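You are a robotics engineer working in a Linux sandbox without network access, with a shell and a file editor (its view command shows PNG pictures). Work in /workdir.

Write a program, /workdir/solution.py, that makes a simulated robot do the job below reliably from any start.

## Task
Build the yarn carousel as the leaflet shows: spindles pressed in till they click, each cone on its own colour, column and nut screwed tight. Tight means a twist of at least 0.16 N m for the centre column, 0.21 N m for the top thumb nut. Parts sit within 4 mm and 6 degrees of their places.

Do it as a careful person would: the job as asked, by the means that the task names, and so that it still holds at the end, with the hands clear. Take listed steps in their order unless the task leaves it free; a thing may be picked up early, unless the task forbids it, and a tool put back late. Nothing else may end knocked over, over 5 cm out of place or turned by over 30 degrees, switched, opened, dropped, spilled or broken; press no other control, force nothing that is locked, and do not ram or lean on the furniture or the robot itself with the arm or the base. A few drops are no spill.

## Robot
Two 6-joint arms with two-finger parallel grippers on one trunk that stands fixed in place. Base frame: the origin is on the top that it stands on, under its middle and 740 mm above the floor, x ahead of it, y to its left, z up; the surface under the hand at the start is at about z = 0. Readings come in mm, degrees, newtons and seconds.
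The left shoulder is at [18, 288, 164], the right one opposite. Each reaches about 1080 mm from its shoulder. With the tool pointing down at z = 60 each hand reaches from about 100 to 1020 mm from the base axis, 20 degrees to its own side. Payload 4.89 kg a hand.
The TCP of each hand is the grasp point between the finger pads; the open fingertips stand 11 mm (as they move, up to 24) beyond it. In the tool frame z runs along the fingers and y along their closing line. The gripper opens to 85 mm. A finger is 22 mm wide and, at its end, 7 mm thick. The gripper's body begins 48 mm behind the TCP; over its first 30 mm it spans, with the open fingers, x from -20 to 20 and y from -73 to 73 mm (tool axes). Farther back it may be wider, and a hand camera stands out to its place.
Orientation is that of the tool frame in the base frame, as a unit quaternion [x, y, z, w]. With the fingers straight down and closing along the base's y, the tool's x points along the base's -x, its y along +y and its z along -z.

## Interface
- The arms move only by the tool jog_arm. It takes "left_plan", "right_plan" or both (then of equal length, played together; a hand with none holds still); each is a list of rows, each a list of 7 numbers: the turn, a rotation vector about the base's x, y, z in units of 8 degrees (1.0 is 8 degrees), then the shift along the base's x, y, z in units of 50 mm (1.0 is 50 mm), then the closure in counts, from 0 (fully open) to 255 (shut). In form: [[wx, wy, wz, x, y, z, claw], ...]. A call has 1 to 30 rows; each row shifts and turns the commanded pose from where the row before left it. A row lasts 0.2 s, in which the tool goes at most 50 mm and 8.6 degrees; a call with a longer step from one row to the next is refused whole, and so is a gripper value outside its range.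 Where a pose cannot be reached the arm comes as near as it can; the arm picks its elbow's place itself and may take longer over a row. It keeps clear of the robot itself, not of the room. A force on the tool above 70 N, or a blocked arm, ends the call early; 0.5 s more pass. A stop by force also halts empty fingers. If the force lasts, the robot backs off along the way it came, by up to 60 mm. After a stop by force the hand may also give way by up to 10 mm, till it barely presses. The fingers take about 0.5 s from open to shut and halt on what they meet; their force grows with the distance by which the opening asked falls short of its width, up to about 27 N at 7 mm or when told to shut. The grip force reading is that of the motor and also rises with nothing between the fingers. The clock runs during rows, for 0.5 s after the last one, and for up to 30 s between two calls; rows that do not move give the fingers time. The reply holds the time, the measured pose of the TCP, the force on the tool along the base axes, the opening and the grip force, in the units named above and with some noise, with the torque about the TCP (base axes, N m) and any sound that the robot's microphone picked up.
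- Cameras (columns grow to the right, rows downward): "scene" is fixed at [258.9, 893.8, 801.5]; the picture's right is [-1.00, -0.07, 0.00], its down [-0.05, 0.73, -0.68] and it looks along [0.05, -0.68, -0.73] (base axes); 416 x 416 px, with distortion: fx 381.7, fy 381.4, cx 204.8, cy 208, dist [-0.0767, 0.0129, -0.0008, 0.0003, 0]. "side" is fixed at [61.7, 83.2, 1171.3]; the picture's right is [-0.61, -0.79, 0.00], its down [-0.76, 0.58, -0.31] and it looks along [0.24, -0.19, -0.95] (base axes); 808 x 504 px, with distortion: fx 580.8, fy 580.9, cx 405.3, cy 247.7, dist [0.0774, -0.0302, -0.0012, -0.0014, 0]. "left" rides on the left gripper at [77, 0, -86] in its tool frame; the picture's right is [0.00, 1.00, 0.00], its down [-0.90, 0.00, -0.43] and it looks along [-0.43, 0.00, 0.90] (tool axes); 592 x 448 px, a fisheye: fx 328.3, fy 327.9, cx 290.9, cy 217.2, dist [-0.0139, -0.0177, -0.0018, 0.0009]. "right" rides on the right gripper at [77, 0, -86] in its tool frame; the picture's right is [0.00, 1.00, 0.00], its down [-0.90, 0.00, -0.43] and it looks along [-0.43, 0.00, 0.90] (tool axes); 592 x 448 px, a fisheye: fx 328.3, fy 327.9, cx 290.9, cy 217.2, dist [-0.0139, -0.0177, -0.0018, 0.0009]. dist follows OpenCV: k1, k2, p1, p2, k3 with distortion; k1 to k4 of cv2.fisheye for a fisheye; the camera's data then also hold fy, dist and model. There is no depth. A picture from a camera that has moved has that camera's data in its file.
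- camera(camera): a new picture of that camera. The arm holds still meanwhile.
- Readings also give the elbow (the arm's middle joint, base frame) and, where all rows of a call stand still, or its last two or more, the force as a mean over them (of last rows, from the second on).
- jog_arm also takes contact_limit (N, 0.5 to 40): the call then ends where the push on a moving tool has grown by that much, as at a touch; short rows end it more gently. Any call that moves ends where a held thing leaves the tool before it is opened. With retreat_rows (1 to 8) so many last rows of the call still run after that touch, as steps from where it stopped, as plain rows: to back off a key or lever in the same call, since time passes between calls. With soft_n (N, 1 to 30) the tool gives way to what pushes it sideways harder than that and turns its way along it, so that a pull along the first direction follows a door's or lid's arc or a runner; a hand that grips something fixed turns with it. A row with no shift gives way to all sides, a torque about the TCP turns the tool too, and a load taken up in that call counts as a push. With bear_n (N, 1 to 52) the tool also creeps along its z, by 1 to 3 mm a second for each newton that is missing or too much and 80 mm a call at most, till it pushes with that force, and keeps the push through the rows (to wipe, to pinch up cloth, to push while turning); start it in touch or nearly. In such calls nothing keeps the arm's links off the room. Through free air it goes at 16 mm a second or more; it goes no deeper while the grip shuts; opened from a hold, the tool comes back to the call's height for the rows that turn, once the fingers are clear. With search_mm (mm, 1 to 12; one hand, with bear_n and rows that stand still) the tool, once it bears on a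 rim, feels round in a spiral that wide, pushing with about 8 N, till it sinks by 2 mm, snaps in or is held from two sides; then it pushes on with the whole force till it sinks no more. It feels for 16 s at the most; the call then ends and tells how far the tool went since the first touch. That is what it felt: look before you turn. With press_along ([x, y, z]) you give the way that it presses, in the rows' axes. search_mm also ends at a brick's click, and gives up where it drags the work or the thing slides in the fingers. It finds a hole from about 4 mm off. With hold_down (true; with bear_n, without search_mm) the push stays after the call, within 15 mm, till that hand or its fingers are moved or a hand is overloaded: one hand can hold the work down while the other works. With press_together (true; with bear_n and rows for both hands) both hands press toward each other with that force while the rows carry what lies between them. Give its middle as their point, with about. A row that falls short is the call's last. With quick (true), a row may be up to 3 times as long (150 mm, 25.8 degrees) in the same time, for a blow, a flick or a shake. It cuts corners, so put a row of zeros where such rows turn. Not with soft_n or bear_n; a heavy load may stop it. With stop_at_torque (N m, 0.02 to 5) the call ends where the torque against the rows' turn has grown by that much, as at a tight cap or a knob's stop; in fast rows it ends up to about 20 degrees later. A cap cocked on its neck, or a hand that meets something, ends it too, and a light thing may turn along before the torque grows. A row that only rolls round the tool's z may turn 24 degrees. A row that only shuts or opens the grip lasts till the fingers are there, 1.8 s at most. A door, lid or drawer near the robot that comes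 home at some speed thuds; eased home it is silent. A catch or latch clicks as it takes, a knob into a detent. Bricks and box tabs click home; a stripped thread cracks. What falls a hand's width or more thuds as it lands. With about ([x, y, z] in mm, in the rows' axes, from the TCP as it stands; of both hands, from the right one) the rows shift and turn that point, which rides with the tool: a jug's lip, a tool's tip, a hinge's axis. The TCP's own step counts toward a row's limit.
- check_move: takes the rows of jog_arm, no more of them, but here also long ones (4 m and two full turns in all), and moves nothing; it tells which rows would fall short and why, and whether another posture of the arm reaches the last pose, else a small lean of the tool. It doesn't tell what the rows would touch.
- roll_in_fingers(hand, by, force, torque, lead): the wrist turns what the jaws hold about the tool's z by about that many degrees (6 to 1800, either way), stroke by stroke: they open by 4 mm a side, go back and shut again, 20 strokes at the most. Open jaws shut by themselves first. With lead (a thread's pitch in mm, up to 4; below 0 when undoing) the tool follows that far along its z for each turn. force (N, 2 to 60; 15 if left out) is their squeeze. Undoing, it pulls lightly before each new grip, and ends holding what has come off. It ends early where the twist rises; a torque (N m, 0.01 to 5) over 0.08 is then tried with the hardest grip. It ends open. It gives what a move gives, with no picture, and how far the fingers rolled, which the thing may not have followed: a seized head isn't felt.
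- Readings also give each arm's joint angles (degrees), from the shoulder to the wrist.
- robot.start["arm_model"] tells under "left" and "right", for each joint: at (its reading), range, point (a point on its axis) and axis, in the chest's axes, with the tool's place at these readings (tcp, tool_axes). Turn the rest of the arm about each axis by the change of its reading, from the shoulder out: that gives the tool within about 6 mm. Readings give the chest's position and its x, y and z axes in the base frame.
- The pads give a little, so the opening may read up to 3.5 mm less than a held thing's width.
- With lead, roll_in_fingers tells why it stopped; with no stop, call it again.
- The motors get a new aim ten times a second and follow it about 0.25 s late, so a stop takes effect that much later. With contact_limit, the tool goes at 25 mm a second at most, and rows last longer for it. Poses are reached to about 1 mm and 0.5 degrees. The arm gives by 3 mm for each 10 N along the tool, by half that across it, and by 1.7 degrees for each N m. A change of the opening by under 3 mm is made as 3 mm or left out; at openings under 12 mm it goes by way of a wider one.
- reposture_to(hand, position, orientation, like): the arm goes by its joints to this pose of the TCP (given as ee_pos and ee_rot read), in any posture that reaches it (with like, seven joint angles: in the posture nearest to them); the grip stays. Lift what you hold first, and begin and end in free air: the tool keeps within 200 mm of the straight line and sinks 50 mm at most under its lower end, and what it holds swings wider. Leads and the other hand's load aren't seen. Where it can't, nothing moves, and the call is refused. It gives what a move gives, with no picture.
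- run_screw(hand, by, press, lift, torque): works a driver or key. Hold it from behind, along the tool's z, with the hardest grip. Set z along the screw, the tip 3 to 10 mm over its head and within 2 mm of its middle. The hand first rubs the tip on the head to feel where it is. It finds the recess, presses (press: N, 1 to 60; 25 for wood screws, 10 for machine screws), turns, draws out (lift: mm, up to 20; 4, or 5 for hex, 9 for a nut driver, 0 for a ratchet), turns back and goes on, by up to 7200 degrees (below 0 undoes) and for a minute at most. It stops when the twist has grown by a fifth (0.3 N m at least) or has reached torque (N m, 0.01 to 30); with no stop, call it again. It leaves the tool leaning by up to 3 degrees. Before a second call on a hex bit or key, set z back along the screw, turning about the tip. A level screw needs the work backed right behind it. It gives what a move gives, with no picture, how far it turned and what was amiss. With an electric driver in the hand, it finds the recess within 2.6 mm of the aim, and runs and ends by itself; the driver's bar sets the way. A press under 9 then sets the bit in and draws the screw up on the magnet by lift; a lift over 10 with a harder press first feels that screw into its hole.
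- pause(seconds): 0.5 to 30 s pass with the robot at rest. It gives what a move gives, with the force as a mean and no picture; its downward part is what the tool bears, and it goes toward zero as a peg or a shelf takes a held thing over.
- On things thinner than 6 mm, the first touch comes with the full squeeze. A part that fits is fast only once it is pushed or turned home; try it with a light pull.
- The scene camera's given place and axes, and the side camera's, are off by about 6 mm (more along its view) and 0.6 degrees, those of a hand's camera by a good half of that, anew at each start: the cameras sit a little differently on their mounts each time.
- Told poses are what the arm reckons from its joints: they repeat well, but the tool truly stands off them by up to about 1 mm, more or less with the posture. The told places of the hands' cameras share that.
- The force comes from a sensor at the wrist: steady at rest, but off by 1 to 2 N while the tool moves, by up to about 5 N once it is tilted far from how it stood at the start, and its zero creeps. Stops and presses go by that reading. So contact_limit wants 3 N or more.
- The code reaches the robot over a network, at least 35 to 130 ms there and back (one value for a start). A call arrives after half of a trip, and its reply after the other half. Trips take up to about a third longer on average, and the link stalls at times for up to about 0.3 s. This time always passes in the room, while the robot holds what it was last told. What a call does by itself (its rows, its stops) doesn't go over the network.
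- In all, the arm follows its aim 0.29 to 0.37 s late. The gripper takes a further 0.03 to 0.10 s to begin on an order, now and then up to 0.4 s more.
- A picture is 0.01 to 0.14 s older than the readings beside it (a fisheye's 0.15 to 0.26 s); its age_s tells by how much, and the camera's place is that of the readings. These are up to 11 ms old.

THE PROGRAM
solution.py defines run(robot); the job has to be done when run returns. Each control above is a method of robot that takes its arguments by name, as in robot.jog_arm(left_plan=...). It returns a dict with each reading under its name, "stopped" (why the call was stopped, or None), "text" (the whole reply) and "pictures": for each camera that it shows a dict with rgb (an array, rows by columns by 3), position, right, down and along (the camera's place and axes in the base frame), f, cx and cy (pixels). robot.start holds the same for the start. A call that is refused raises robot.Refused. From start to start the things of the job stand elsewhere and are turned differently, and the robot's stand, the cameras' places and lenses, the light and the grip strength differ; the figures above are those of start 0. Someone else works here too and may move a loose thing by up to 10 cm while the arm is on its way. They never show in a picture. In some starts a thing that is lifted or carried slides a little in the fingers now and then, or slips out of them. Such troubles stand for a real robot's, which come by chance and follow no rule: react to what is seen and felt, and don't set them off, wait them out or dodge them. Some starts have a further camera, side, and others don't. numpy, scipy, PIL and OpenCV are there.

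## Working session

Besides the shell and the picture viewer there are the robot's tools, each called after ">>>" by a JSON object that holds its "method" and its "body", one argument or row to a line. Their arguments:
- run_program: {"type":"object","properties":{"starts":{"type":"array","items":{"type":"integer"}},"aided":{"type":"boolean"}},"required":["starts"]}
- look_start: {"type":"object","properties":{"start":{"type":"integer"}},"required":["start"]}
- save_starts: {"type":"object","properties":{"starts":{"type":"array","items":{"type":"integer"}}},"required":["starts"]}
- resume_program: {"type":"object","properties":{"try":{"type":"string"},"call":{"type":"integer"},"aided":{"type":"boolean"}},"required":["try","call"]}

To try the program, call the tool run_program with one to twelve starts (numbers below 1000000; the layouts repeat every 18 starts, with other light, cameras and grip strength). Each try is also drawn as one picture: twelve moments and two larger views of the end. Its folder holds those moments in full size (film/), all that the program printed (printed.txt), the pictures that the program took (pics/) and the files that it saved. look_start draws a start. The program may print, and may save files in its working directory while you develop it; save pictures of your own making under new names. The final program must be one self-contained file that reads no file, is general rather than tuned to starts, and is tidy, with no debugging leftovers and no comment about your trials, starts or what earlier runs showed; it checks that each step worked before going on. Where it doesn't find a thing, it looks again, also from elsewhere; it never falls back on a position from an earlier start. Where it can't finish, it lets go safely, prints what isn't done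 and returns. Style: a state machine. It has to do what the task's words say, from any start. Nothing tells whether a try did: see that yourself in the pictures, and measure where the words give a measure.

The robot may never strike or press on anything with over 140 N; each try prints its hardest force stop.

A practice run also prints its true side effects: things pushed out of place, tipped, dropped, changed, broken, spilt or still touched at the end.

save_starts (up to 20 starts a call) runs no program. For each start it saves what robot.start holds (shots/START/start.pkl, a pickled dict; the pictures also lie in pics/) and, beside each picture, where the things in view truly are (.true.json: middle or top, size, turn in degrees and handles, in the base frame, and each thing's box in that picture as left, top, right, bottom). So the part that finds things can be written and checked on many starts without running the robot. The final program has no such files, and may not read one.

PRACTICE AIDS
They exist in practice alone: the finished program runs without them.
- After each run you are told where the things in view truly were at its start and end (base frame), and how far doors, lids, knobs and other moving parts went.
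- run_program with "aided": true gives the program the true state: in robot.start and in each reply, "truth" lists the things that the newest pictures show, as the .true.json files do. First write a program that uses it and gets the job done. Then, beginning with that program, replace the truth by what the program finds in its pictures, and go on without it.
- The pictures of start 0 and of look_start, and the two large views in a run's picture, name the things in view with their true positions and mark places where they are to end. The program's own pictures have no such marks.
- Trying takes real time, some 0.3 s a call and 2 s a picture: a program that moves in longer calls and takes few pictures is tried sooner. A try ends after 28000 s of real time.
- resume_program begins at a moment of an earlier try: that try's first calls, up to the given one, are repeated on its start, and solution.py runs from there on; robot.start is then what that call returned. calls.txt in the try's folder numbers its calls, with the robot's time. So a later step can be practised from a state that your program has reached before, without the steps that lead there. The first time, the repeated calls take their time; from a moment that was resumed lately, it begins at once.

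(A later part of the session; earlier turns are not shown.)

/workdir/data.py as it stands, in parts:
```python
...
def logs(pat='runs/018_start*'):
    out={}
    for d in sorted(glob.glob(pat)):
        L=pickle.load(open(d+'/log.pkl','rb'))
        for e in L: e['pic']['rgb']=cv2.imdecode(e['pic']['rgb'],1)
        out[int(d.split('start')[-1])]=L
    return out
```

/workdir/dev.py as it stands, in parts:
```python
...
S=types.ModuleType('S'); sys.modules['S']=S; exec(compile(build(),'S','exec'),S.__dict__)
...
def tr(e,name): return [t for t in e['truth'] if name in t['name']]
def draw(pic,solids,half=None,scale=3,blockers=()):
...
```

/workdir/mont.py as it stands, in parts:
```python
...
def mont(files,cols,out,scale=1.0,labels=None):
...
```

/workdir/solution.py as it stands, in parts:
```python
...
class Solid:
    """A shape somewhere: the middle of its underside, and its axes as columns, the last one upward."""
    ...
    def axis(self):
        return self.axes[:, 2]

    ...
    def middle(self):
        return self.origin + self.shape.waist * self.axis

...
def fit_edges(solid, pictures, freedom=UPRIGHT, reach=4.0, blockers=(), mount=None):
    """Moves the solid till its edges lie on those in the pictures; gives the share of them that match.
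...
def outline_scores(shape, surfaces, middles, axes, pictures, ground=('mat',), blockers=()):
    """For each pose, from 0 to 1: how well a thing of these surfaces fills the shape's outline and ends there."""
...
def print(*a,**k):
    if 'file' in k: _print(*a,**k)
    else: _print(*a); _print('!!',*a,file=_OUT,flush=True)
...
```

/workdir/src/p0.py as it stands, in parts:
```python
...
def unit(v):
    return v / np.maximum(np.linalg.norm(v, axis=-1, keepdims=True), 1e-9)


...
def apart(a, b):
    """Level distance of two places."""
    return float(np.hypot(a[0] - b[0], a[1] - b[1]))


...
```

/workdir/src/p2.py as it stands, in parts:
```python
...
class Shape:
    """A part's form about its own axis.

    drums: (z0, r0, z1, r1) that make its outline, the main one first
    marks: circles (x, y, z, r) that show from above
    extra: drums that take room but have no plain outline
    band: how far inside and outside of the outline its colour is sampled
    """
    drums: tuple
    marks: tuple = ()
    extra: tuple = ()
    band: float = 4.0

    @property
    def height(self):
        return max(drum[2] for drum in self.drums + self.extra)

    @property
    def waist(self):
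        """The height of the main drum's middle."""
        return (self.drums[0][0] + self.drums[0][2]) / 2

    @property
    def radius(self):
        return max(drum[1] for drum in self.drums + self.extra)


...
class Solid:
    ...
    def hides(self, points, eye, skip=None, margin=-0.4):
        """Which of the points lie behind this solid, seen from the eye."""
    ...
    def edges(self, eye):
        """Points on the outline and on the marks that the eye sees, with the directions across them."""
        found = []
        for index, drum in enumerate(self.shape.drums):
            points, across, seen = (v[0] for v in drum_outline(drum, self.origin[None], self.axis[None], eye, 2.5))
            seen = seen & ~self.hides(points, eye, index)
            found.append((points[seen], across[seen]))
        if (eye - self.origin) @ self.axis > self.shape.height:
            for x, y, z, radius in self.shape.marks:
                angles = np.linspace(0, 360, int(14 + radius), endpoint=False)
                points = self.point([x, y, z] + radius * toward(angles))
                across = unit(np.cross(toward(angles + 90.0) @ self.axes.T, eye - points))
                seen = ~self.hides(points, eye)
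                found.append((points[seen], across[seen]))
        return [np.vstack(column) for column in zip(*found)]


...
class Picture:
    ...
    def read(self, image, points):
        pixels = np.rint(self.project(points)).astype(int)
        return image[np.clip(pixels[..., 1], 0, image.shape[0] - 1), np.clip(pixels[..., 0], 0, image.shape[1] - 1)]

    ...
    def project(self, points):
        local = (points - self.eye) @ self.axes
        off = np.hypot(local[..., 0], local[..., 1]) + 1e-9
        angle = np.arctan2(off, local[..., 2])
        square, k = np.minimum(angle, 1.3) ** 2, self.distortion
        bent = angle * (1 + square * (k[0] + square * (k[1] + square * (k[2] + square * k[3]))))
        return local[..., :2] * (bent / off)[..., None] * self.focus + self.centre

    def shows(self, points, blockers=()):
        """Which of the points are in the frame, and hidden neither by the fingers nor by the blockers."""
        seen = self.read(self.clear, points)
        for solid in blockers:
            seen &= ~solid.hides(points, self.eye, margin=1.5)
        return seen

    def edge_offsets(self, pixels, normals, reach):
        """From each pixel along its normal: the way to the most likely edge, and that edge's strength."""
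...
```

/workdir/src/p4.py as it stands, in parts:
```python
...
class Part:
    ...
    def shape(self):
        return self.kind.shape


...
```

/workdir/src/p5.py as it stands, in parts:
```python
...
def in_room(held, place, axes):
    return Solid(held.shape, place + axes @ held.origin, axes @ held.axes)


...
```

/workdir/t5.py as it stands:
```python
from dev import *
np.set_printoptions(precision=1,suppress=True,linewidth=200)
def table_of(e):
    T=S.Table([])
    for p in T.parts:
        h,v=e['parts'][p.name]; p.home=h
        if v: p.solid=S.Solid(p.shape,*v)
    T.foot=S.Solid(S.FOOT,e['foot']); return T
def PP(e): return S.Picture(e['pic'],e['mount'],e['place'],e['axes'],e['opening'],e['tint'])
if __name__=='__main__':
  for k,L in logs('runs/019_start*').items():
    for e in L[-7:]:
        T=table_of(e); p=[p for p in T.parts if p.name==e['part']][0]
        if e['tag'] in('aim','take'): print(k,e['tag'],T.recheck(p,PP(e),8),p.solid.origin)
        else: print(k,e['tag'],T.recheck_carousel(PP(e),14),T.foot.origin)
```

>>> {"method": "run_program", "body": {
  "starts": [24,25,26],
  "aided": true
}}

```text
start 24: the program ran to its end; ended at 262 s after 154 calls; force stops 0; side effects: none; picture: runs/020_start24/film.png
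truly, at the start (base frame, mm): iron foot middle [248.0, 45.0, 34.0], turned 179.0 degrees; thrust ring middle [487.0, 407.0, 4.0], turned -131.0 degrees; turntable middle [306.0, 284.0, 17.0], turned 16.0 degrees; yarn cone middle [345.0, -116.0, 32.0], turned -33.0 degrees; yarn cone middle [532.0, -316.0, 32.0], turned 80.0 degrees; yarn cone middle [463.0, -336.0, 32.0], turned 117.0 degrees; yarn cone middle [292.0, -406.0, 32.0], turned 12.0 degrees; yarn cone middle [346.0, -248.0, 32.0], turned 79.0 degrees; yarn cone middle [117.0, -194.0, 32.0], turned -119.0 degrees; yarn guide middle [212.0, 501.0, 8.0], turned 99.0 degrees; felt needle pad middle [463.0, -456.0, 8.0], turned -107.0 degrees; centre column middle [461.0, 279.0, 64.0], turned 5.0 degrees; cone spindle middle [442.0, -63.0, 56.0], turned -2.0 degrees; cone spindle middle [441.0, -105.0, 56.0], turned -2.0 degrees; cone spindle middle [439.0, -146.0, 56.0], turned -2.0 degrees; cone spindle middle [437.0, -188.0, 56.0], turned -2.0 degrees
truly, at the end (base frame, mm): iron foot middle [248.0, 45.0, 34.0], turned 179.0 degrees; thrust ring middle [247.0, 45.0, 16.0], turned 164.0 degrees; turntable middle [247.0, 45.0, 37.0], turned -23.0 degrees; yarn cone middle [345.0, -116.0, 32.0], turned -33.0 degrees; yarn cone middle [532.0, -316.0, 32.0], turned 80.0 degrees; yarn cone middle [463.0, -336.0, 32.0], turned 117.0 degrees; yarn cone middle [292.0, -406.0, 32.0], turned 12.0 degrees; yarn cone middle [346.0, -248.0, 32.0], turned 79.0 degrees; yarn cone middle [117.0, -194.0, 32.0], turned -119.0 degrees; yarn guide middle [212.0, 501.0, 8.0], turned 99.0 degrees; felt needle pad middle [463.0, -456.0, 8.0], turned -107.0 degrees; centre column middle [461.0, 279.0, 64.0], turned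 5.0 degrees; cone spindle middle [304.0, 20.0, 68.0], turned 24.0 degrees; cone spindle middle [297.0, 82.0, 68.0], turned 33.0 degrees; cone spindle middle [439.0, -146.0, 56.0], turned -2.0 degrees; cone spindle middle [437.0, -188.0, 56.0], turned -2.0 degrees
spindle on yellow: it is not between the fingers
Not done: spindle on yellow, spindle on green, spindle on blue, spindle on purple, red cone, orange cone, yellow cone, green cone, blue cone, purple cone, centre column, yarn guide, felt pad, thumb nut

start 25: the program ran to its end; ended at 1192 s after 517 calls; force stops 0; side effects: none; picture: runs/020_start25/film.png
truly, at the start (base frame, mm): iron foot middle [241.0, 76.0, 34.0], turned 5.0 degrees; thrust ring middle [485.0, 144.0, 4.0], turned 179.0 degrees; turntable middle [246.0, 490.0, 17.0], turned -5.0 degrees; yarn cone middle [81.0, -235.0, 32.0], turned 93.0 degrees; yarn cone middle [448.0, -12.0, 32.0], turned 56.0 degrees; yarn cone middle [115.0, -315.0, 32.0], turned -123.0 degrees; yarn cone middle [264.0, -347.0, 32.0], turned 15.0 degrees; yarn cone middle [289.0, -58.0, 32.0], turned -73.0 degrees; yarn cone middle [340.0, -241.0, 32.0], turned -177.0 degrees; yarn guide middle [462.0, 523.0, 8.0], turned 11.0 degrees; felt needle pad middle [214.0, -64.0, 8.0], turned -27.0 degrees; centre column middle [419.0, 391.0, 64.0], turned 4.0 degrees; cone spindle middle [418.0, -95.0, 56.0], turned -1.0 degrees; cone spindle middle [417.0, -137.0, 56.0], turned -1.0 degrees; cone spindle middle [416.0, -179.0, 56.0], turned -1.0 degrees; cone spindle middle [416.0, -221.0, 56.0], turned -1.0 degrees
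truly, at the end (base frame, mm): iron foot middle [241.0, 76.0, 34.0], turned 5.0 degrees; thrust ring middle [241.0, 76.0, 16.0], turned 154.0 degrees; turntable middle [241.0, 77.0, 37.0], turned -90.0 degrees; yarn cone middle [241.0, 15.0, 68.0], turned 43.0 degrees; yarn cone middle [295.0, 45.0, 68.0], turned 76.0 degrees; yarn cone middle [296.0, 107.0, 68.0], turned -93.0 degrees; yarn cone middle [241.0, 139.0, 68.0], turned 32.0 degrees; yarn cone middle [188.0, 108.0, 68.0], turned -86.0 degrees; yarn cone middle [187.0, 46.0, 68.0], turned -81.0 degrees; yarn guide middle [241.0, 76.0, 148.0], turned -59.0 degrees; felt needle pad middle [241.0, 76.0, 164.0], turned -22.0 degrees; centre column middle [241.0, 76.0, 119.0], turned -48.0 degrees; cone spindle middle [241.0, 15.0, 68.0], turned 24.0 degrees; cone spindle middle [295.0, 45.0, 68.0], turned -27.0 degrees; cone spindle middle [295.0, 107.0, 68.0], turned -18.0 degrees; cone spindle middle [242.0, 139.0, 68.0], turned -18.0 degrees
The carousel is built.

start 26: the program ran to its end; ended at 1177 s after 510 calls; force stops 0; side effects: none; picture: runs/020_start26/film.png
truly, at the start (base frame, mm): iron foot middle [384.0, 132.0, 34.0], turned 0.0 degrees; thrust ring middle [451.0, 308.0, 4.0], turned 7.0 degrees; turntable middle [122.0, 208.0, 17.0], turned -161.0 degrees; yarn cone middle [102.0, -203.0, 32.0], turned 29.0 degrees; yarn cone middle [245.0, 42.0, 32.0], turned 88.0 degrees; yarn cone middle [141.0, -292.0, 32.0], turned -108.0 degrees; yarn cone middle [247.0, -253.0, 32.0], turned 57.0 degrees; yarn cone middle [352.0, -177.0, 32.0], turned -20.0 degrees; yarn cone middle [375.0, -301.0, 32.0], turned 153.0 degrees; yarn guide middle [330.0, 603.0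, 8.0], turned -116.0 degrees; felt needle pad middle [199.0, -95.0, 8.0], turned -28.0 degrees; centre column middle [502.0, 400.0, 64.0], turned -18.0 degrees; cone spindle middle [459.0, -59.0, 56.0], turned -5.0 degrees; cone spindle middle [455.0, -100.0, 56.0], turned -5.0 degrees; cone spindle middle [451.0, -142.0, 56.0], turned -5.0 degrees; cone spindle middle [448.0, -184.0, 56.0], turned -5.0 degrees
truly, at the end (base frame, mm): iron foot middle [384.0, 132.0, 34.0], turned 0.0 degrees; thrust ring middle [383.0, 132.0, 16.0], turned -23.0 degrees; turntable middle [384.0, 132.0, 37.0], turned -148.0 degrees; yarn cone middle [331.0, 99.0, 68.0], turned 85.0 degrees; yarn cone middle [386.0, 70.0, 68.0], turned 39.0 degrees; yarn cone middle [439.0, 103.0, 68.0], turned -141.0 degrees; yarn cone middle [437.0, 165.0, 68.0], turned 140.0 degrees; yarn cone middle [382.0, 195.0, 68.0], turned -25.0 degrees; yarn cone middle [330.0, 162.0, 68.0], turned -147.0 degrees; yarn guide middle [383.0, 132.0, 148.0], turned 161.0 degrees; felt needle pad middle [383.0, 132.0, 164.0], turned -22.0 degrees; centre column middle [384.0, 132.0, 119.0], turned -53.0 degrees; cone spindle middle [331.0, 100.0, 68.0], turned 44.0 degrees; cone spindle middle [386.0, 70.0, 68.0], turned 43.0 degrees; cone spindle middle [438.0, 103.0, 68.0], turned -29.0 degrees; cone spindle middle [436.0, 165.0, 68.0], turned -30.0 degrees
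The carousel is built.
```

View /workdir/runs/020_start25/film.png

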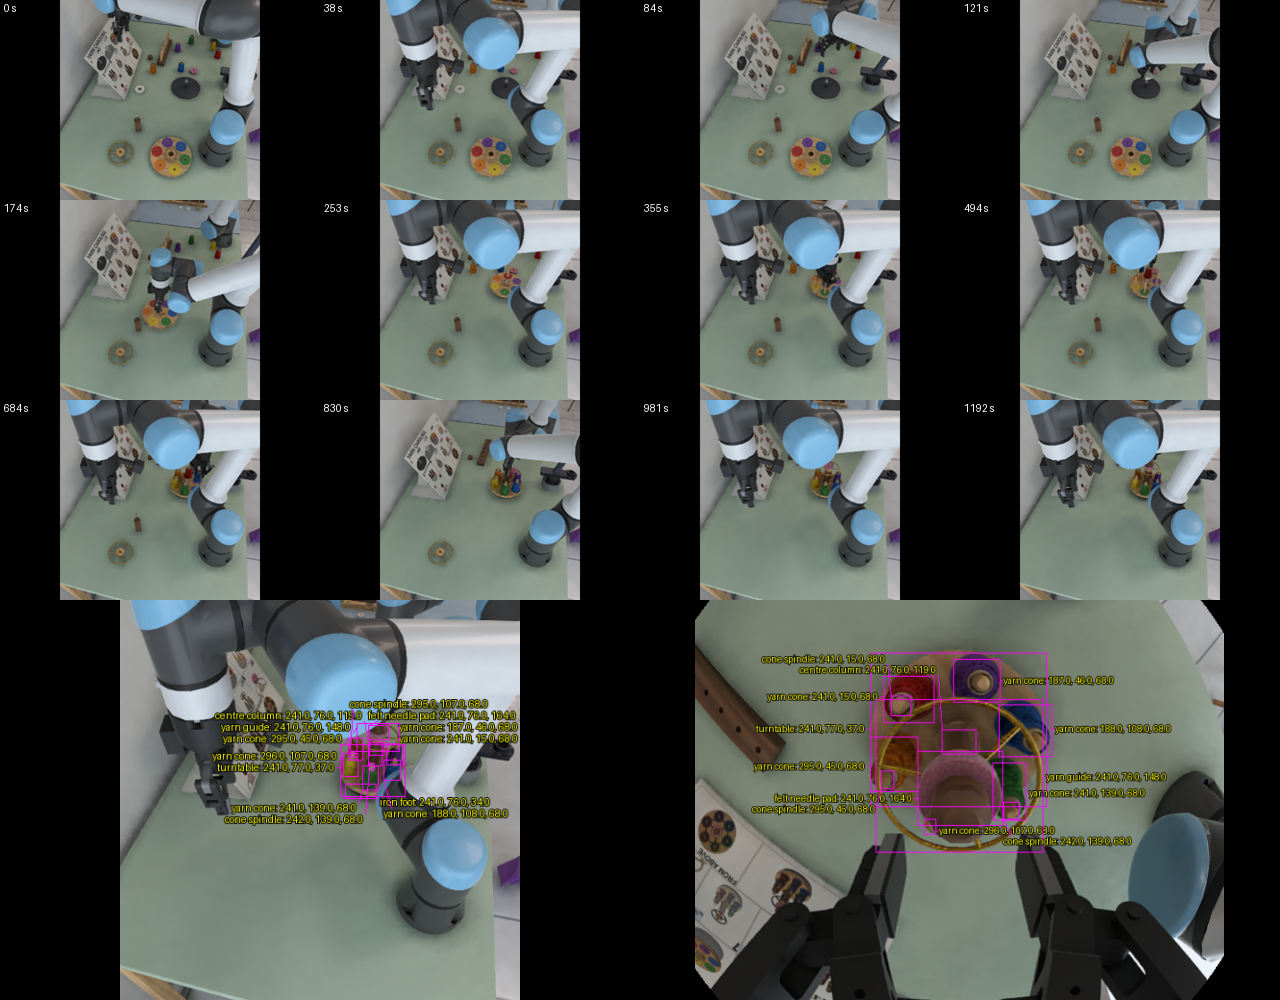

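```bash
cd /workdir; sed -n '/approach turntable/,$p' runs/020_start25/trace.txt | grep -v "pic \|choose\| aim \|carry\|release" | cut -c1-210 | sed 's/stopped in row.*asked.*/CONTACT/' > /tmp/x; head -42 /tmp/x; echo ...; sed -n '/approach purple cone/,$p' /tmp/x
```

```text
84 approach turntable left [241.9  75.5  64.  -40.    0.1]
90 take turntable left [255.5 499.6  79.4  45.  -15. ]
      92 left 149.2 [247.6, 494.1, 42.3] F [-0.1, -0.1, 0.4] op 63.6 [8.0] 
      held [-6.7  0.  42. ] -15.2 under 30.2 op 41.7
95 set_down turntable left [248.2 493.8  72.7  45.  -15. ]
      100 left 163.5 [344.6, 280.4, 42.7] F [-0.1, -0.8, -1.9] op 41.7 [4.0] CONTACT
102 approach turntable left [344.7 280.3  78.   -0.  -16.1]
108 take turntable left [340.  280.   80.1   0.    0. ]
      110 left 178.4 [340.1, 279.9, 40.9] F [-0.2, -0.8, 0.2] op 64.4 [8.0] 
      held [ 0.2  0.  40.9] 0.1 under 30.0 op 41.7
115 align turntable left [241.5  75.9 133.9 -40.    0.1]
      held [ 0.2 -0.2 40.1] -0.3 under 94.3 op 41.7
116 insert turntable left [241.5  75.9 133.9 -40.    0.1]
      120 left 193.8 [241.9, 76.1, 93.0] F [-0.4, 0.4, -2.3] op 41.7 [5.0] CONTACT
      121 left 200.7 [240.7, 76.7, 60.9] F [0.2, 0.4, -2.5] op 41.7 [6.0, 4.0, [0, 0, -1]] the left tool went since the first touch: [-1.0, 0.2, -11.4] / stopped in row 10 (left hand): it sank and bears again, 
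      held [ 0.2 -0.2 40.1] -0.3 under 20.8 op 41.7
121 slide_home turntable left [240.7  76.7  60.9 -40.1   0.4]
      122 left 202.3 [240.7, 76.6, 60.9] F [-0.4, 0.0, -2.7] op 41.7 [5.0] CONTACT
      held [ 0.2 -0.2 40.1] -0.3 under 20.8 op 41.7
124 verify turntable left [240.7  76.6  98.  -40.1   0.4]
      verify (True, 0.8236914600550964, array([ 0. , -0.1,  0.8]))
125 approach spindle on red left [240.7  76.6  98.  -40.1   0.4]
128 take spindle on red left [419.1 -96.4 147.7 -75.    0. ]
      130 left 214.9 [418.4, -95.8, 93.7] F [-0.8, -0.4, 0.8] op 34.3 [8.0] 
      held [ 0.1  0.  81.7] 0.0 under 42.2 op 12.1
135 align spindle on red left [241.8  14.1 142.7 -50.    0. ]
      held [-0.3 -0.5 82.2] -0.3 under 61.2 op 12.1
136 insert spindle on red left [241.8  14.1 142.7 -50.    0. ]
      140 left 229.7 [241.0, 14.1, 111.3] F [-0.3, 0.0, 0.4] op 12.1 [5.0] 
      held [-0.3 -0.5 82.2] -0.3 under 29.2 op 12.1
140 press spindle on red left [241.5  14.5 111.1 -50.   -0.3]
      141 left 233.6 [242.3, 12.9, 103.9] F [0.3, 0.3, 17.2] op 12.1 [20.0] heard: snap
      held [-0.3 -0.5 82.2] -0.3 under 21.7 op 12.1
143 verify spindle on red left [242.2  13.8 156.5 -50.1  -0.4]
      verify (True, 0.8620689655172413, array([ 0.1,  0. , -1.8]))
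144 approach spindle on orange left [242.2  13.8 156.5 -50.1  -0.4]
149 take spindle on orange right [ 418.3 -138.2  147.7   75.     0. ]
      151 right 252.6 [418.1, -138.1, 92.8] F [-0.2, 0.7, 0.2] op 34.3 [8.0] 
      153 right 254.3 [417.3, -139.3, 92.8] F [-0.5, 0.5, -0.1] op 34.3 [8.0] 
      155 right 256.0 [417.9, -137.4, 92.5] F [-1.5, 0.4, -1.2] op 34.3 [8.0] 
      held [ 1.9  0.  80.5] 0.2 under 42.3 op 12.1
160 align spindle on orange right [295.5  46.3 141.5  50.    0.2]
...
407 approach purple cone right [188.2 107.9 145.   59.9  -0.3]
410 take purple cone right [ 341.  -241.8  112.2   15.     0. ]
      412 right 706.2 [340.7, -241.5, 51.1] F [-0.3, -0.4, 0.2] op 55.3 [8.0] 
      held [ 0.5  0.  51.1] 0.2 under 29.8 op 33.7
417 align purple cone right [ 188.3   45.8  187.6 -250.     0.2]
      held [ 0.8 -1.4 52.3] 0.4 under 135.2 op 33.7
418 insert purple cone right [ 188.3   45.8  187.6 -250.     0.2]
      422 right 721.6 [187.0, 46.0, 157.0] F [-0.3, 0.6, 0.2] op 33.7 [5.0] 
      held [ 0.8 -1.4 52.3] 0.4 under 104.7 op 33.7
422 slide_home purple cone right [ 187.1   45.5  157.2 -250.     0.4]
      423 right 726.0 [187.2, 46.0, 92.7] F [-1.0, 0.0, -0.7] op 33.7 [9.0] 
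      424 right 728.6 [187.2, 46.1, 87.0] F [-0.4, 0.4, 1.1] op 33.7 [5.0] CONTACT
      held [ 0.8 -1.4 52.3] 0.4 under 34.7 op 33.7
426 verify purple cone right [ 187.2   46.1  145.  -250.     0.4]
      verify (True, 0.75, array([0.1, 0. , 0.2]))
427 approach centre column right [ 187.2   46.1  145.  -250.     0.4]
432 take centre column left [419.3 391.  175.9  15.    0. ]
      434 left 747.4 [417.9, 390.8, 87.4] F [0.1, -0.2, 0.1] op 49.6 [8.0] 
      held [-1.3  0.  87.4] -0.3 under 29.8 op 27.5
439 align centre column left [242.   76.3 180.4 -40.   -0.3]
      held [-2.6 -0.1 87.3] -1.3 under 93.1 op 27.5
440 insert centre column left [242.   76.3 180.4 -40.   -0.3]
      444 left 764.2 [240.9, 76.7, 151.0] F [2.1, 0.3, 1.1] op 27.2 [5.0] 
      held [-2.6 -0.1 87.3] -1.3 under 63.6 op 27.2
444 screw centre column left [241.6  76.8 150.9 -40.   -1.3]
      445 left 765.9 [240.7, 77.1, 147.8] F [-0.4, 0.1, 0.7] op 27.5 [4.0] CONTACT
      446 left 830.5 [242.1, 76.0, 144.1] F [-0.7, -0.5, -0.3] op 41.1 [1440, 20, 0.3, 1.25] fingers rolled: 1050.0 / strokes: 7
      447 left 884.4 [241.5, 76.4, 142.6] F [-0.3, -0.1, 0.0] op 41.7 [1440, 20, 0.3, 1.25] fingers rolled: 379.0 / strokes: 6 / stopped: the twist at the wrist rose to the torque asked for
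      448 left 896.8 [241.4, 76.5, 142.9] F [0.0, -0.3, -0.5] op 41.1 [1440, 20, 0.3, 1.25] fingers rolled: 0.0 / strokes: 2 / stopped: the twist at the wrist rose to the torque asked for
450 verify centre column left [241.4  76.5 227.5 -54.   -1.2]
      verify (True, 0.7745098039215687, array([-0., -0.,  1.]))
451 approach yarn guide left [241.4  76.5 227.5 -54.   -1.2]
454 take yarn guide left [460.8 523.6  62.6  30.    0. ]
      456 left 911.3 [461.1, 523.8, 33.3] F [-0.3, -0.2, 0.1] op 60.4 [8.0] 
      held [-0.1  0.  33.3] -0.1 under 29.8 op 40.0
461 align yarn guide left [240.9  76.5 241.3 -40.   -0.1]
      held [-0.5  0.  33.7] -0.3 under 207.3 op 40.0
462 insert yarn guide left [240.9  76.5 241.3 -40.   -0.1]
      466 left 928.5 [240.9, 76.3, 209.8] F [-1.1, 0.0, -0.1] op 40.0 [5.0] 
      held [-0.5  0.  33.7] -0.3 under 176.1 op 40.0
466 slide_home yarn guide left [241.3  76.6 209.9 -40.   -0.3]
      467 left 931.2 [241.1, 76.1, 178.7] F [-0.3, 0.3, -0.2] op 40.0 [9.0] 
      468 left 933.6 [241.2, 76.2, 173.5] F [-0.7, 0.5, 1.3] op 40.0 [5.0] CONTACT
      held [-0.5  0.  33.7] -0.3 under 139.8 op 40.0
470 verify yarn guide left [241.2  76.2 200.  -40.3  -0.1]
      verify (True, 0.92, array([-0.1, -0.5,  0.7]))
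471 approach felt pad left [241.2  76.2 200.  -40.3  -0.1]
476 take felt pad right [215.1 -64.   62.2  45.    0. ]
      478 right 951.5 [214.3, -64.4, 24.7] F [-0.5, -0.4, -0.7] op 63.2 [8.0] 
      480 right 953.4 [214.2, -64.4, 24.4] F [-0.9, 0.0, -0.7] op 41.7 [] stopped in row 6 (right hand): the held thing left the tool; the commanded pose is now the measured one
      held [-1.   0.  24.7] -0.1 under 29.4 op 41.7
483 align felt pad right [240.5  75.8 232.7  50.   -0.1]
      held [-1.1 -0.3 25.1] -0.4 under 207.6 op 41.7
484 insert felt pad right [240.5  75.8 232.7  50.   -0.1]
      488 right 966.4 [241.5, 76.1, 201.4] F [-0.4, -0.1, -0.1] op 41.7 [5.0] 
      held [-1.1 -0.3 25.1] -0.4 under 176.3 op 41.7
488 slide_home felt pad right [241.1  75.9 201.5  50.   -0.4]
      489 right 968.3 [241.4, 76.5, 186.3] F [-1.6, 0.8, -0.4] op 41.7 [9.0] 
      490 right 970.7 [241.4, 76.2, 180.5] F [-0.6, 0.1, 1.3] op 41.7 [5.0] CONTACT
      held [-1.1 -0.3 25.1] -0.4 under 155.4 op 41.7
492 verify felt pad right [241.4  76.2 216.   49.9  -0.4]
      verify (True, 0.9848484848484849, array([ 0.2, -0.1, -0.2]))
493 approach thumb nut right [241.4  76.2 216.   49.9  -0.4]
496 take thumb nut right [ 496.7 -125.5   72.3   15.     0. ]
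      498 right 985.0 [496.9, -125.2, 26.0] F [0.0, 0.3, 1.1] op 52.4 [8.0] 
      held [-0.6  0.  26. ] -0.1 under 29.9 op 32.0
503 align thumb nut right [241.7  75.7 234.   50.   -0.1]
      held [-0.7 -0.4 26.1] -0.2 under 207.2 op 32.0
504 insert thumb nut right [241.7  75.7 234.   50.   -0.1]
      508 right 1000.5 [241.6, 76.3, 207.8] F [0.8, 1.0, 0.2] op 32.0 [5.0] CONTACT
      509 right 1007.2 [242.1, 77.7, 205.1] F [-1.2, -0.8, 1.9] op 32.0 [6.0, 4.0, [0, 0, -1]] the right tool went since the first touch: [0.6, 1.7, -2.7] / stopped in row 10 (right hand): it sank and bears aga
      held [-0.7 -0.4 26.1] -0.2 under 179.0 op 32.0
509 screw thumb nut right [242.1  77.7 205.1  49.9  -0.4]
      510 right 1008.7 [242.2, 77.4, 205.1] F [-0.8, 0.0, 1.5] op 32.0 [4.0] CONTACT
      511 right 1074.8 [241.0, 76.5, 202.4] F [0.0, -0.6, 0.4] op 47.6 [1440, 20, 0.32, 1.25] fingers rolled: 1050.0 / strokes: 7
      512 right 1138.5 [241.1, 76.3, 198.7] F [-0.3, 0.8, -0.8] op 47.3 [1440, 20, 0.32, 1.25] fingers rolled: 900.0 / strokes: 6
      513 right 1175.8 [240.9, 76.3, 197.7] F [-0.7, 0.5, -0.1] op 47.3 [1440, 20, 0.32, 1.25] fingers rolled: 264.0 / strokes: 4 / stopped: the twist at the wrist rose to the torque asked for
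      514 right 1187.7 [240.8, 76.3, 197.9] F [-0.1, 0.4, -0.5] op 46.8 [1440, 20, 0.32, 1.25] fingers rolled: 0.0 / strokes: 2 / stopped: the twist at the wrist rose to the torque asked for
516 verify thumb nut right [240.8  76.3 241.   44.3  -0.1]
      verify (True, 0.8695652173913043, array([0.1, 0. , 0.7]))
517 finish  right [240.8  76.3 241.   44.3  -0.1]
!! The carousel is built.
```

```bash
cd /workdir && cp solution.py sol_v1_dev.py
tail -22 runs/020_start24/trace.txt | cut -c1-200; grep -h "stopped" runs/020_start2[56]/trace.txt | grep -v "changed by as much\|twist" | cut -c1-250
cat > t6.py <<'E'
from t5 import *
ims=[]
L=logs('runs/020_start24')[24]
for e in [x for x in L if x['tag'] in('aim','take') and 'spindle' in x['part']][-6:]:
    T=table_of(e); p=[p for p in T.parts if p.name==e['part']][0]; pic=PP(e)
    s=S.Solid(p.shape,p.solid.origin); sh=S.fit_edges(s,[pic],reach=6.)
    print(e['tag'],e['part'],e['place'],p.solid.origin,s.origin,sh,S.outline_scores(s.shape,p.surfaces,s.middle[None],s.axis[None],[pic],None))
    ims.append(draw(pic,[s],half=70,scale=3))
cv2.imwrite('v/a.png',np.vstack([np.hstack(ims[:3]),np.hstack(ims[3:])]))
E
python3 t6.py
```

```text
      held [-1.8 -0.4 82.4] -0.7 under 61.1 op 12.1
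138 insert spindle on orange left [296.3  82.4 143.1 -40.   -0.2]
      142 left 239.4 [297.0, 82.4, 111.7] F [-0.1, 0.3, 0.2] op 12.1 [5.0] 
      held [-1.8 -0.4 82.4] -0.7 under 29.3 op 12.1
142 press spindle on orange left [296.4  82.5 111.5 -40.   -0.7]
      143 left 243.3 [298.2, 81.9, 103.9] F [-0.4, 1.7, 17.2] op 12.1 [20.0] heard: snap
      held [-1.8 -0.4 82.4] -0.7 under 21.5 op 12.1
143 release spindle on orange left [298.2  81.9 103.9 -40.   -0.7]
145 verify spindle on orange left [296.8  82.5 156.5 -40.   -1. ]
   pic 34
      verify (True, 0.8787878787878788, array([ 0., -0., -1.]))
146 choose spindle on orange left [296.8  82.5 156.5 -40.   -1. ]
146 approach spindle on yellow left [296.8  82.5 156.5 -40.   -1. ]
150 aim spindle on yellow right [ 439.7 -145.7  147.7   75.     0. ]
   pic 35
151 take spindle on yellow right [ 439.7 -145.7  147.7   75.     0. ]
      153 right 261.8 [438.2, -144.8, 93.0] F [1.0, -0.5, 0.6] op 34.3 [8.0] 
   pic 36
!! spindle on yellow: it is not between the fingers
154 recover spindle on yellow right [ 439.1 -145.2   93.7   75.     0. ]
154 finish spindle on yellow right [ 439.1 -145.2   93.7   75.     0. ]
!! Not done: spindle on yellow, spindle on green, spindle on blue, spindle on purple, red cone, orange cone, yellow cone, green cone, blue cone, purple cone, centre column, yarn guide, felt pad, thumb
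      121 left 200.7 [240.7, 76.7, 60.9] F [0.2, 0.4, -2.5] op 41.7 [6.0, 4.0, [0, 0, -1]] the left tool went since the first touch: [-1.0, 0.2, -11.4] / stopped in row 10 (left hand): it sank and bears again, or is held from two sides; the commanded
      166 right 280.4 [292.6, 44.2, 104.8] F [-0.2, 0.4, 2.0] op 11.6 [6.0, 4.0, [0, 0, -1]] the right tool went since the first touch: [-3.5, -2.0, -10.7] / stopped in row 10 (right hand): it sank and bears again, or is held from two sides; the comm
      246 right 429.9 [188.2, 46.3, 105.8] F [-0.3, 1.1, 1.4] op 12.1 [6.0, 4.0, [0, 0, -1]] the right tool went since the first touch: [-1.3, 2.4, -10.8] / stopped in row 10 (right hand): it sank and bears again, or is held from two sides; the comma
      480 right 953.4 [214.2, -64.4, 24.4] F [-0.9, 0.0, -0.7] op 41.7 [] stopped in row 6 (right hand): the held thing left the tool; the commanded pose is now the measured one
      509 right 1007.2 [242.1, 77.7, 205.1] F [-1.2, -0.8, 1.9] op 32.0 [6.0, 4.0, [0, 0, -1]] the right tool went since the first touch: [0.6, 1.7, -2.7] / stopped in row 10 (right hand): it sank and bears again, or is held from two sides; the comma
      160 left 260.8 [382.8, 70.8, 105.3] F [0.6, 0.2, 1.9] op 12.0 [6.0, 4.0, [0, 0, -1]] the left tool went since the first touch: [1.4, 0.5, -10.9] / stopped in row 10 (left hand): it sank and bears again, or is held from two sides; the commanded 
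      465 right 917.8 [383.4, 132.1, 180.3] F [0.5, 0.1, 1.0] op 41.6 [6.0, 4.0, [0, 0, -1]] the right tool went since the first touch: [-0.9, 0.5, -25.7] / stopped in row 10 (right hand): it sank and bears again, or is held from two sides; the comma
      502 left 982.2 [384.7, 132.2, 205.6] F [-0.1, -0.5, 1.3] op 31.3 [6.0, 4.0, [0, 0, -1]] the left tool went since the first touch: [1.4, -0.3, -2.5] / stopped in row 10 (left hand): it sank and bears again, or is held from two sides; the command
aim spindle on red [443.5 -62.3 147.8] [443.1 -62.1  12. ] [442.5 -63.1  12. ] 0.8055555555555556 [0.9]
take spindle on red [442.8 -63.4  94.3] [442.5 -63.1  12. ] [442.5 -63.8  12. ] 0.6438356164383562 [0.9]
aim spindle on orange [ 441.  -104.2  147.2] [ 441.3 -103.6   12. ] [ 440.9 -104.7   12. ] 0.8055555555555556 [0.9]
take spindle on orange [ 441.  -104.8   94.1] [ 440.9 -104.7   12. ] [ 440.9 -105.8   12. ] 0.6986301369863014 [0.9]
aim spindle on yellow [ 438.8 -146.1  146.5] [ 439.7 -145.7   12. ] [ 439.1 -145.2   12. ] 0.8333333333333334 [1.]
take spindle on yellow [ 438.2 -144.8   93. ] [ 439.1 -145.2   12. ] [ 438.9 -146.    12. ] 0.5342465753424658 [0.8]
```

View /workdir/v/a.png

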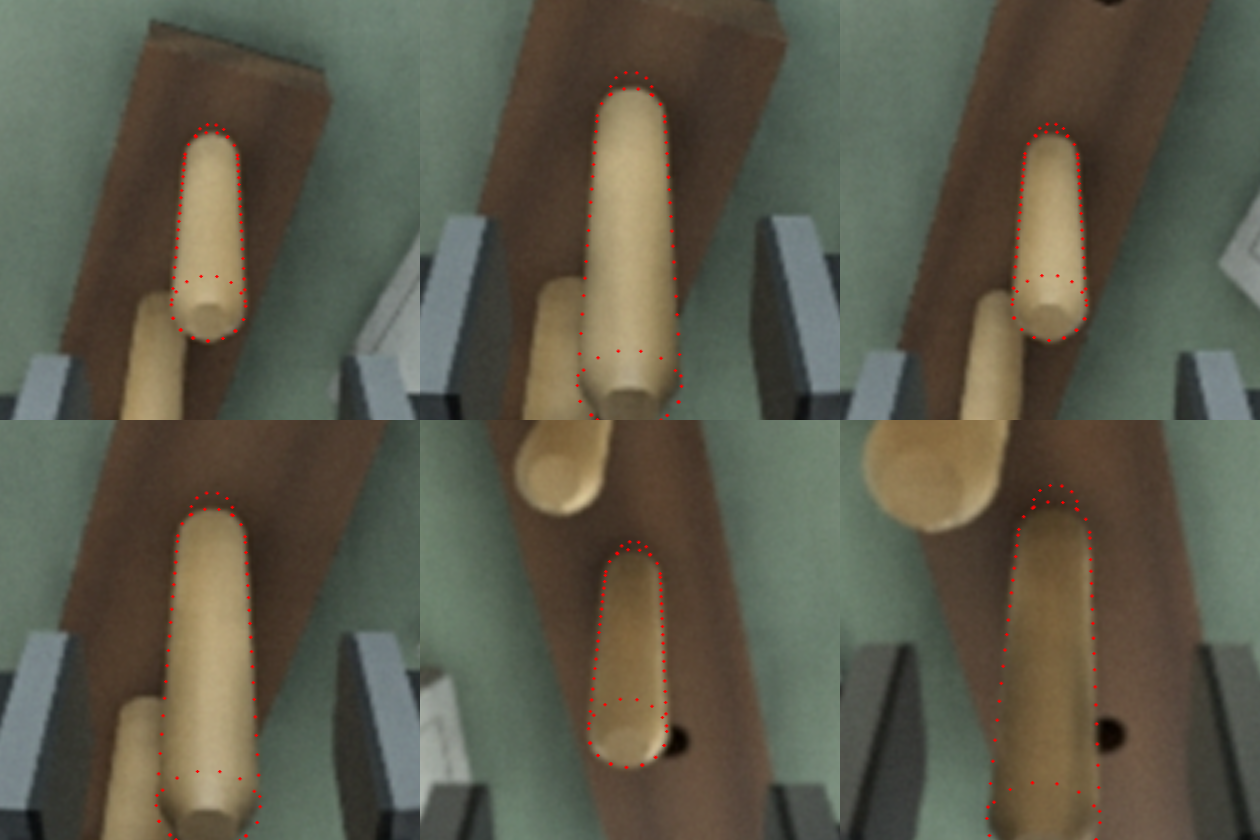

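```bash
cd /workdir && cat t1.py | head -60; cat > t6.py <<'E'
from t5 import *
ims=[]
L=logs('runs/020_start2[56]')
for k in (25,26):
  for name in ('spindle on blue','green cone','centre column','thumb nut','yarn guide'):
    e=[x for x in L[k] if x['tag']=='align' and x['part']==name][-1]
    pic=PP(e); T=table_of(e); p=[p for p in T.parts if p.name==name][0]
    s=S.in_room(S.Solid(p.shape,*e['held']),e['place'],e['axes'])
    ims.append(draw(pic,[s],half=80,scale=2))
cv2.imwrite('v/a.png',np.vstack([np.hstack(ims[:5]),np.hstack(ims[5:])]))
E
python3 t6.py
```

```text
from dev import *
np.set_printoptions(precision=2,suppress=True,linewidth=160)
D=logs(); M={}
for s,L in D.items():
    for side in ('left','right'):
        E=[e for e in L if e['side']==side and e['tag']=='foot']
        T=tr(E[-1],'foot')[0]['centre']
        m=np.zeros(6); pics=[P(e) for e in E]
        f=S.Solid(S.FOOT,np.array([T[0],T[1],0.]))
        S.fit_edges(f,pics,reach=12,mount=m); q=S.fit_edges(f,pics,reach=3,mount=m); M[s,side]=m
        print(s,side,round(q,2),f.origin[:2]-T[:2],m[:3],np.degrees(m[3:]))
pickle.dump(M,open('mounts.pkl','wb'))
def cases(tag,z=0):
    out=[]
    for s,L in D.items():
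        for e in L:
            if e['tag']==tag:
                c=e['place']+50*e['axes'][:,2]
                t=min(tr(e,tag),key=lambda t:S.apart(t['centre'],c))
                if S.apart(t['centre'],c)<15: out.append((P(e,M[s,e['side']]),np.array([*t['centre'][:2],z],float),t['yaw']))
    return out
def cost(sh,C,show=False,blk=None):
    tot=[];errs=[];ims=[]
    for p,o,yaw in C:
        f=S.Solid(sh,o.copy(),S.Rotation.from_euler('z',yaw,degrees=True).as_matrix())
        q=S.fit_edges(f,[p],reach=3)
        pts,ac=f.edges(p.eye); ok=p.shows(pts); pts,ac=pts[ok],ac[ok]; px=p.project(pts); n=S.unit(p.project(pts+.1*ac)-px)
        m,st=p.edge_offsets(px,n,2.5); tot.append(np.mean(np.where(st>3,m*m/(m*m+.8),1))); errs.append([*((f.origin-o)@p.tool_axes)[:2],q])
        if show: ims.append(draw(p,[f],show,4))
    return (np.mean(tot),np.array(errs),ims) if show else np.mean(tot)
def tune(name,mk,x,C,half):
    x=np.array(x,float); c=cost(mk(*x),C)
    for st in (1,.5,.25):
        imp=True
        while imp:
            imp=False
            for i in range(len(x)):
                for d in (st,-st):
                    y=x.copy(); y[i]+=d; cy=cost(mk(*y),C)
                    if cy<c-1e-3: x,c,imp=y,cy,True
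    c,e,ims=cost(mk(*x),C,half); print(name,x,round(c,3),'err',e.mean(0),e.std(0)); return [cv2.resize(i,(440,440)) for i in ims[1:3]]
Sh=S.Shape; I=[]
I+=tune('ring',lambda r,h,b:Sh(((0,r,h,r),),((0,0,8,b),)),[27,8,10.5],cases('thrust ring'),70)
I+=tune('tt',lambda r,h,d,s,b,hr:Sh(((0,r,h,r),(16,hr,34,hr)),((0,0,34,b),)+tuple((x,y,16,q) for x,y,_ in S.SOCKETS for q in (d,s))),[88,16,24,4.2,10.5,20.7],cases('turntable')[:4],170)
I+=tune('cone',lambda r0,z1,r1,rc,b,z0:Sh(((z0,r0,z1,r1),(z1,rc,64,rc)),((0,0,64,b),)),[19.5,58,14.5,10,7,0],cases('yarn cone')[:10],70)
I+=tune('col',lambda r,h,rs,t:Sh(((0,r,h,r),(h,rs,t,rs))),[14,85,4,128],cases('centre column'),70)
I+=tune('guide',lambda r,h,b:Sh(((0,r,h,r),),((0,0,16,b),)),[20,16,4.5],cases('yarn guide'),70)
I+=tune('pad',lambda r,h,b:Sh(((0,r,h,r),),((0,0,16,b),)),[24,16,4.7],cases('felt needle pad'),70)
I+=tune('spin',lambda z0,r,z1,rt:Sh(((z0,r,z1,r),(z1,r,87,rt))),[12,6,85,4.5],cases('cone spindle',12),70)
mont(I,4,'v/a.png')
```

View /workdir/v/a.png

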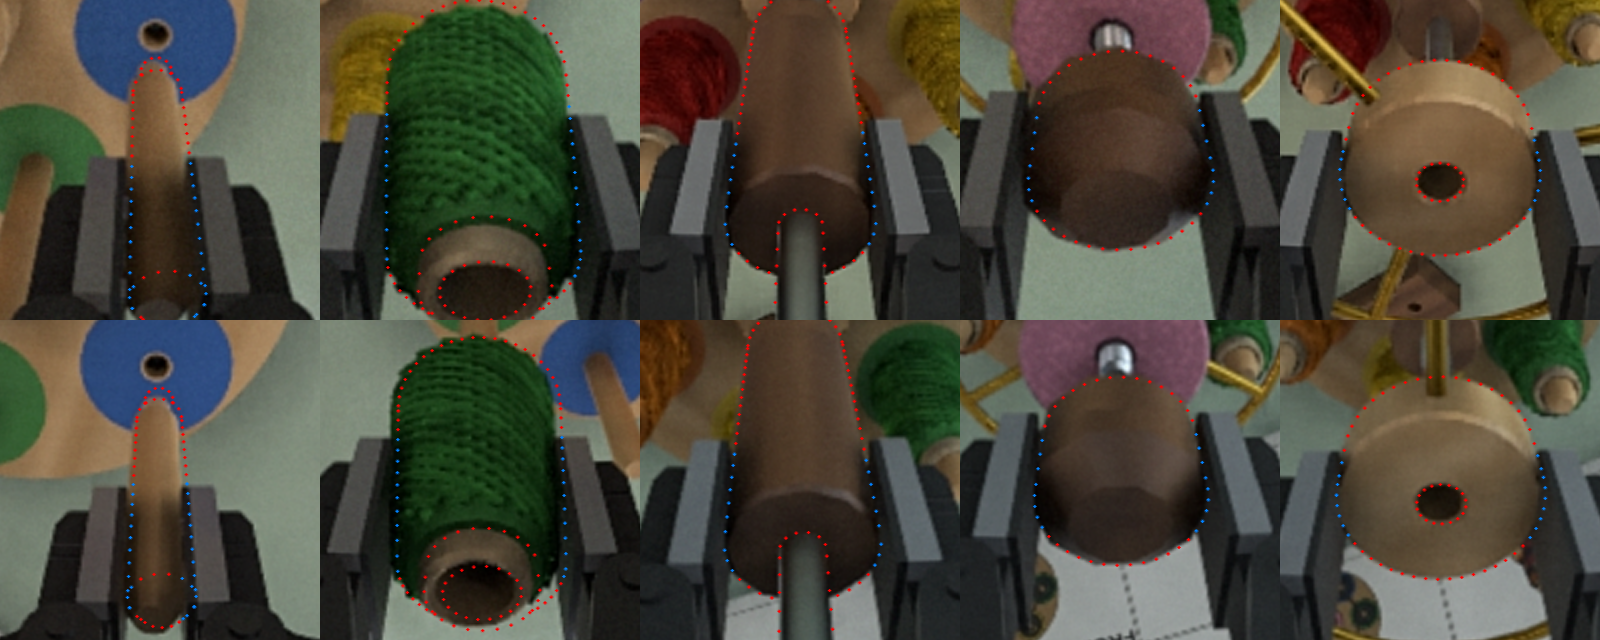

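```bash
cd /workdir && python3 - <<'E'
p='src/p2.py'; s=open(p).read()
s=s.replace("""    band: how far inside and outside of the outline its colour is sampled
""","""    band: how far inside and outside of the outline its colour is sampled
    smooth: whether the drums merge, so that only their common outline shows
""")
s=s.replace("""    band: float = 4.0

""","""    band: float = 4.0
    smooth: bool = False

""")
s=s.replace("""            seen = seen & ~self.hides(points, eye, index)
""","""            probes = points + 0.6 * across + 20.0 * unit(points - eye) if self.shape.smooth else points
            seen = seen & ~self.hides(probes, eye, index)
""")
open(p,'w').write(s)
E
cat > t7.py <<'E'
from t5 import *
import sys
np.set_printoptions(precision=2,suppress=True,linewidth=160)
D=logs('runs/020_start*')
def cases(key,name,z=0):
    out=[]
    for s,L in D.items():
        for i,e in enumerate(L):
            if e['tag']=='aim' and key in e['part'] and i+1<len(L) and L[i+1]['tag']=='take':
                o=e['parts'][e['part']][1][0]; ts=tr(e,name)
                t=min(ts,key=lambda t:S.apart(t['centre'],o)) if ts else None
                tc=np.array([*t['centre'][:2],z],float) if t and S.apart(t['centre'],o)<8 else None
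                if np.abs(e['axes'][2,2])>0.99: out.append(([PP(e),PP(L[i+1])],L[i+1]['parts'][e['part']][1][0],tc))
    return out
def cost(sh,C,show=False):
    tot=[];errs=[];ims=[]
    for ps,o,tc in C:
        f=S.Solid(sh,o.copy())
        q=S.fit_edges(f,ps,reach=3.5)
        for p in ps:
            pts,ac=f.edges(p.eye); ok=p.shows(pts); pts,ac=pts[ok],ac[ok]; px=p.project(pts); n=S.unit(p.project(pts+.1*ac)-px)
            m,st=p.edge_offsets(px,n,2.5); tot.append(np.mean(np.where(st>3,m*m/(m*m+.8),1)))
            if show: ims.append(draw(p,[f],show,3))
        if show and tc is not None:
            r=[]
            for p in ps:
                g=S.Solid(sh,f.origin.copy()); qq=S.fit_edges(g,[p],reach=4.); r+=[*((g.origin-tc)@p.tool_axes)[:2],qq]
            errs.append([*((f.origin-tc)@p.tool_axes)[:2],q,*r])
    return (np.mean(tot),np.array(errs),ims) if show else np.mean(tot)
def tune(name,mk,x,C,half,steps=(1,.5,.25)):
    x=np.array(x,float); c=cost(mk(*x),C)
    for st in steps:
        imp=True
        while imp:
            imp=False
            for i in range(len(x)):
                for d in (st,-st):
                    y=x.copy(); y[i]+=d; cy=cost(mk(*y),C)
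                    if cy<c-1e-3: x,c,imp=y,cy,True
    c,e,ims=cost(mk(*x),C,half); print(name,len(C),x,round(c,3)); 
    if len(e): print('  err',e.mean(0),'\n  sd ',e.std(0))
    return [cv2.resize(i,(400,400)) for i in ims[:4]]
Sh=S.Shape; I=[]
if __name__=='__main__':
    I+=tune('spin',lambda z0,r,z1,rt:Sh(((z0,r,z1,r),(z1,r,87,rt)),smooth=True),[15,6,82,3.5],cases('spindle','spindle',12),75)
    I+=tune('cone',lambda r0,z1,r1,rc,b,z0,z2:Sh(((z0,r0,z1,r1),(z2,rc,64,rc)),((0,0,64,b),)),[19.5,57.5,14.5,9.25,6.5,5,58],cases('cone','yarn cone'),90)
    I+=tune('col',lambda z0,r,h,rs,t:Sh(((z0,r,h,r),(85,rs,t,rs))),[0,13.6,84.5,4,127.5],cases('column','centre column'),110)
    I+=tune('nut',lambda z0,r,h,rt,t:Sh(((z0,r,h,r),(h,r,t,rt)),smooth=True),[0,15.5,16,10,24],cases('nut','nut'),70)
    mont(I,4,'v/a.png')
E
time python3 t7.py
```

```text
spin 15 [13.25  6.   82.75  4.  ] 0.178
  err [-0.04 -0.87  0.9  -0.08 -0.91  0.96  0.07 -0.86  0.84] 
  sd  [0.53 0.73 0.04 0.55 0.79 0.01 0.61 0.69 0.07]
cone 12 [19.5  57.5  14.5   9.25  6.5   5.75 58.75] 0.187
  err [-0.18 -0.91  0.93 -0.3  -0.93  0.98 -0.07 -0.9   0.9 ] 
  sd  [0.48 0.65 0.02 0.5  0.67 0.02 0.49 0.64 0.02]
col 2 [  1.25  13.6   84.25   4.   126.5 ] 0.221
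  err [ 0.24 -0.16  0.84  0.32 -0.2   0.88  0.2  -0.13  0.81] 
  sd  [0.05 0.46 0.03 0.04 0.35 0.03 0.05 0.53 0.05]
nut 2 [-1.75 16.25 15.5   9.   24.25] 0.356
real	0m53.258s
user	0m52.273s
sys	0m1.028s
```

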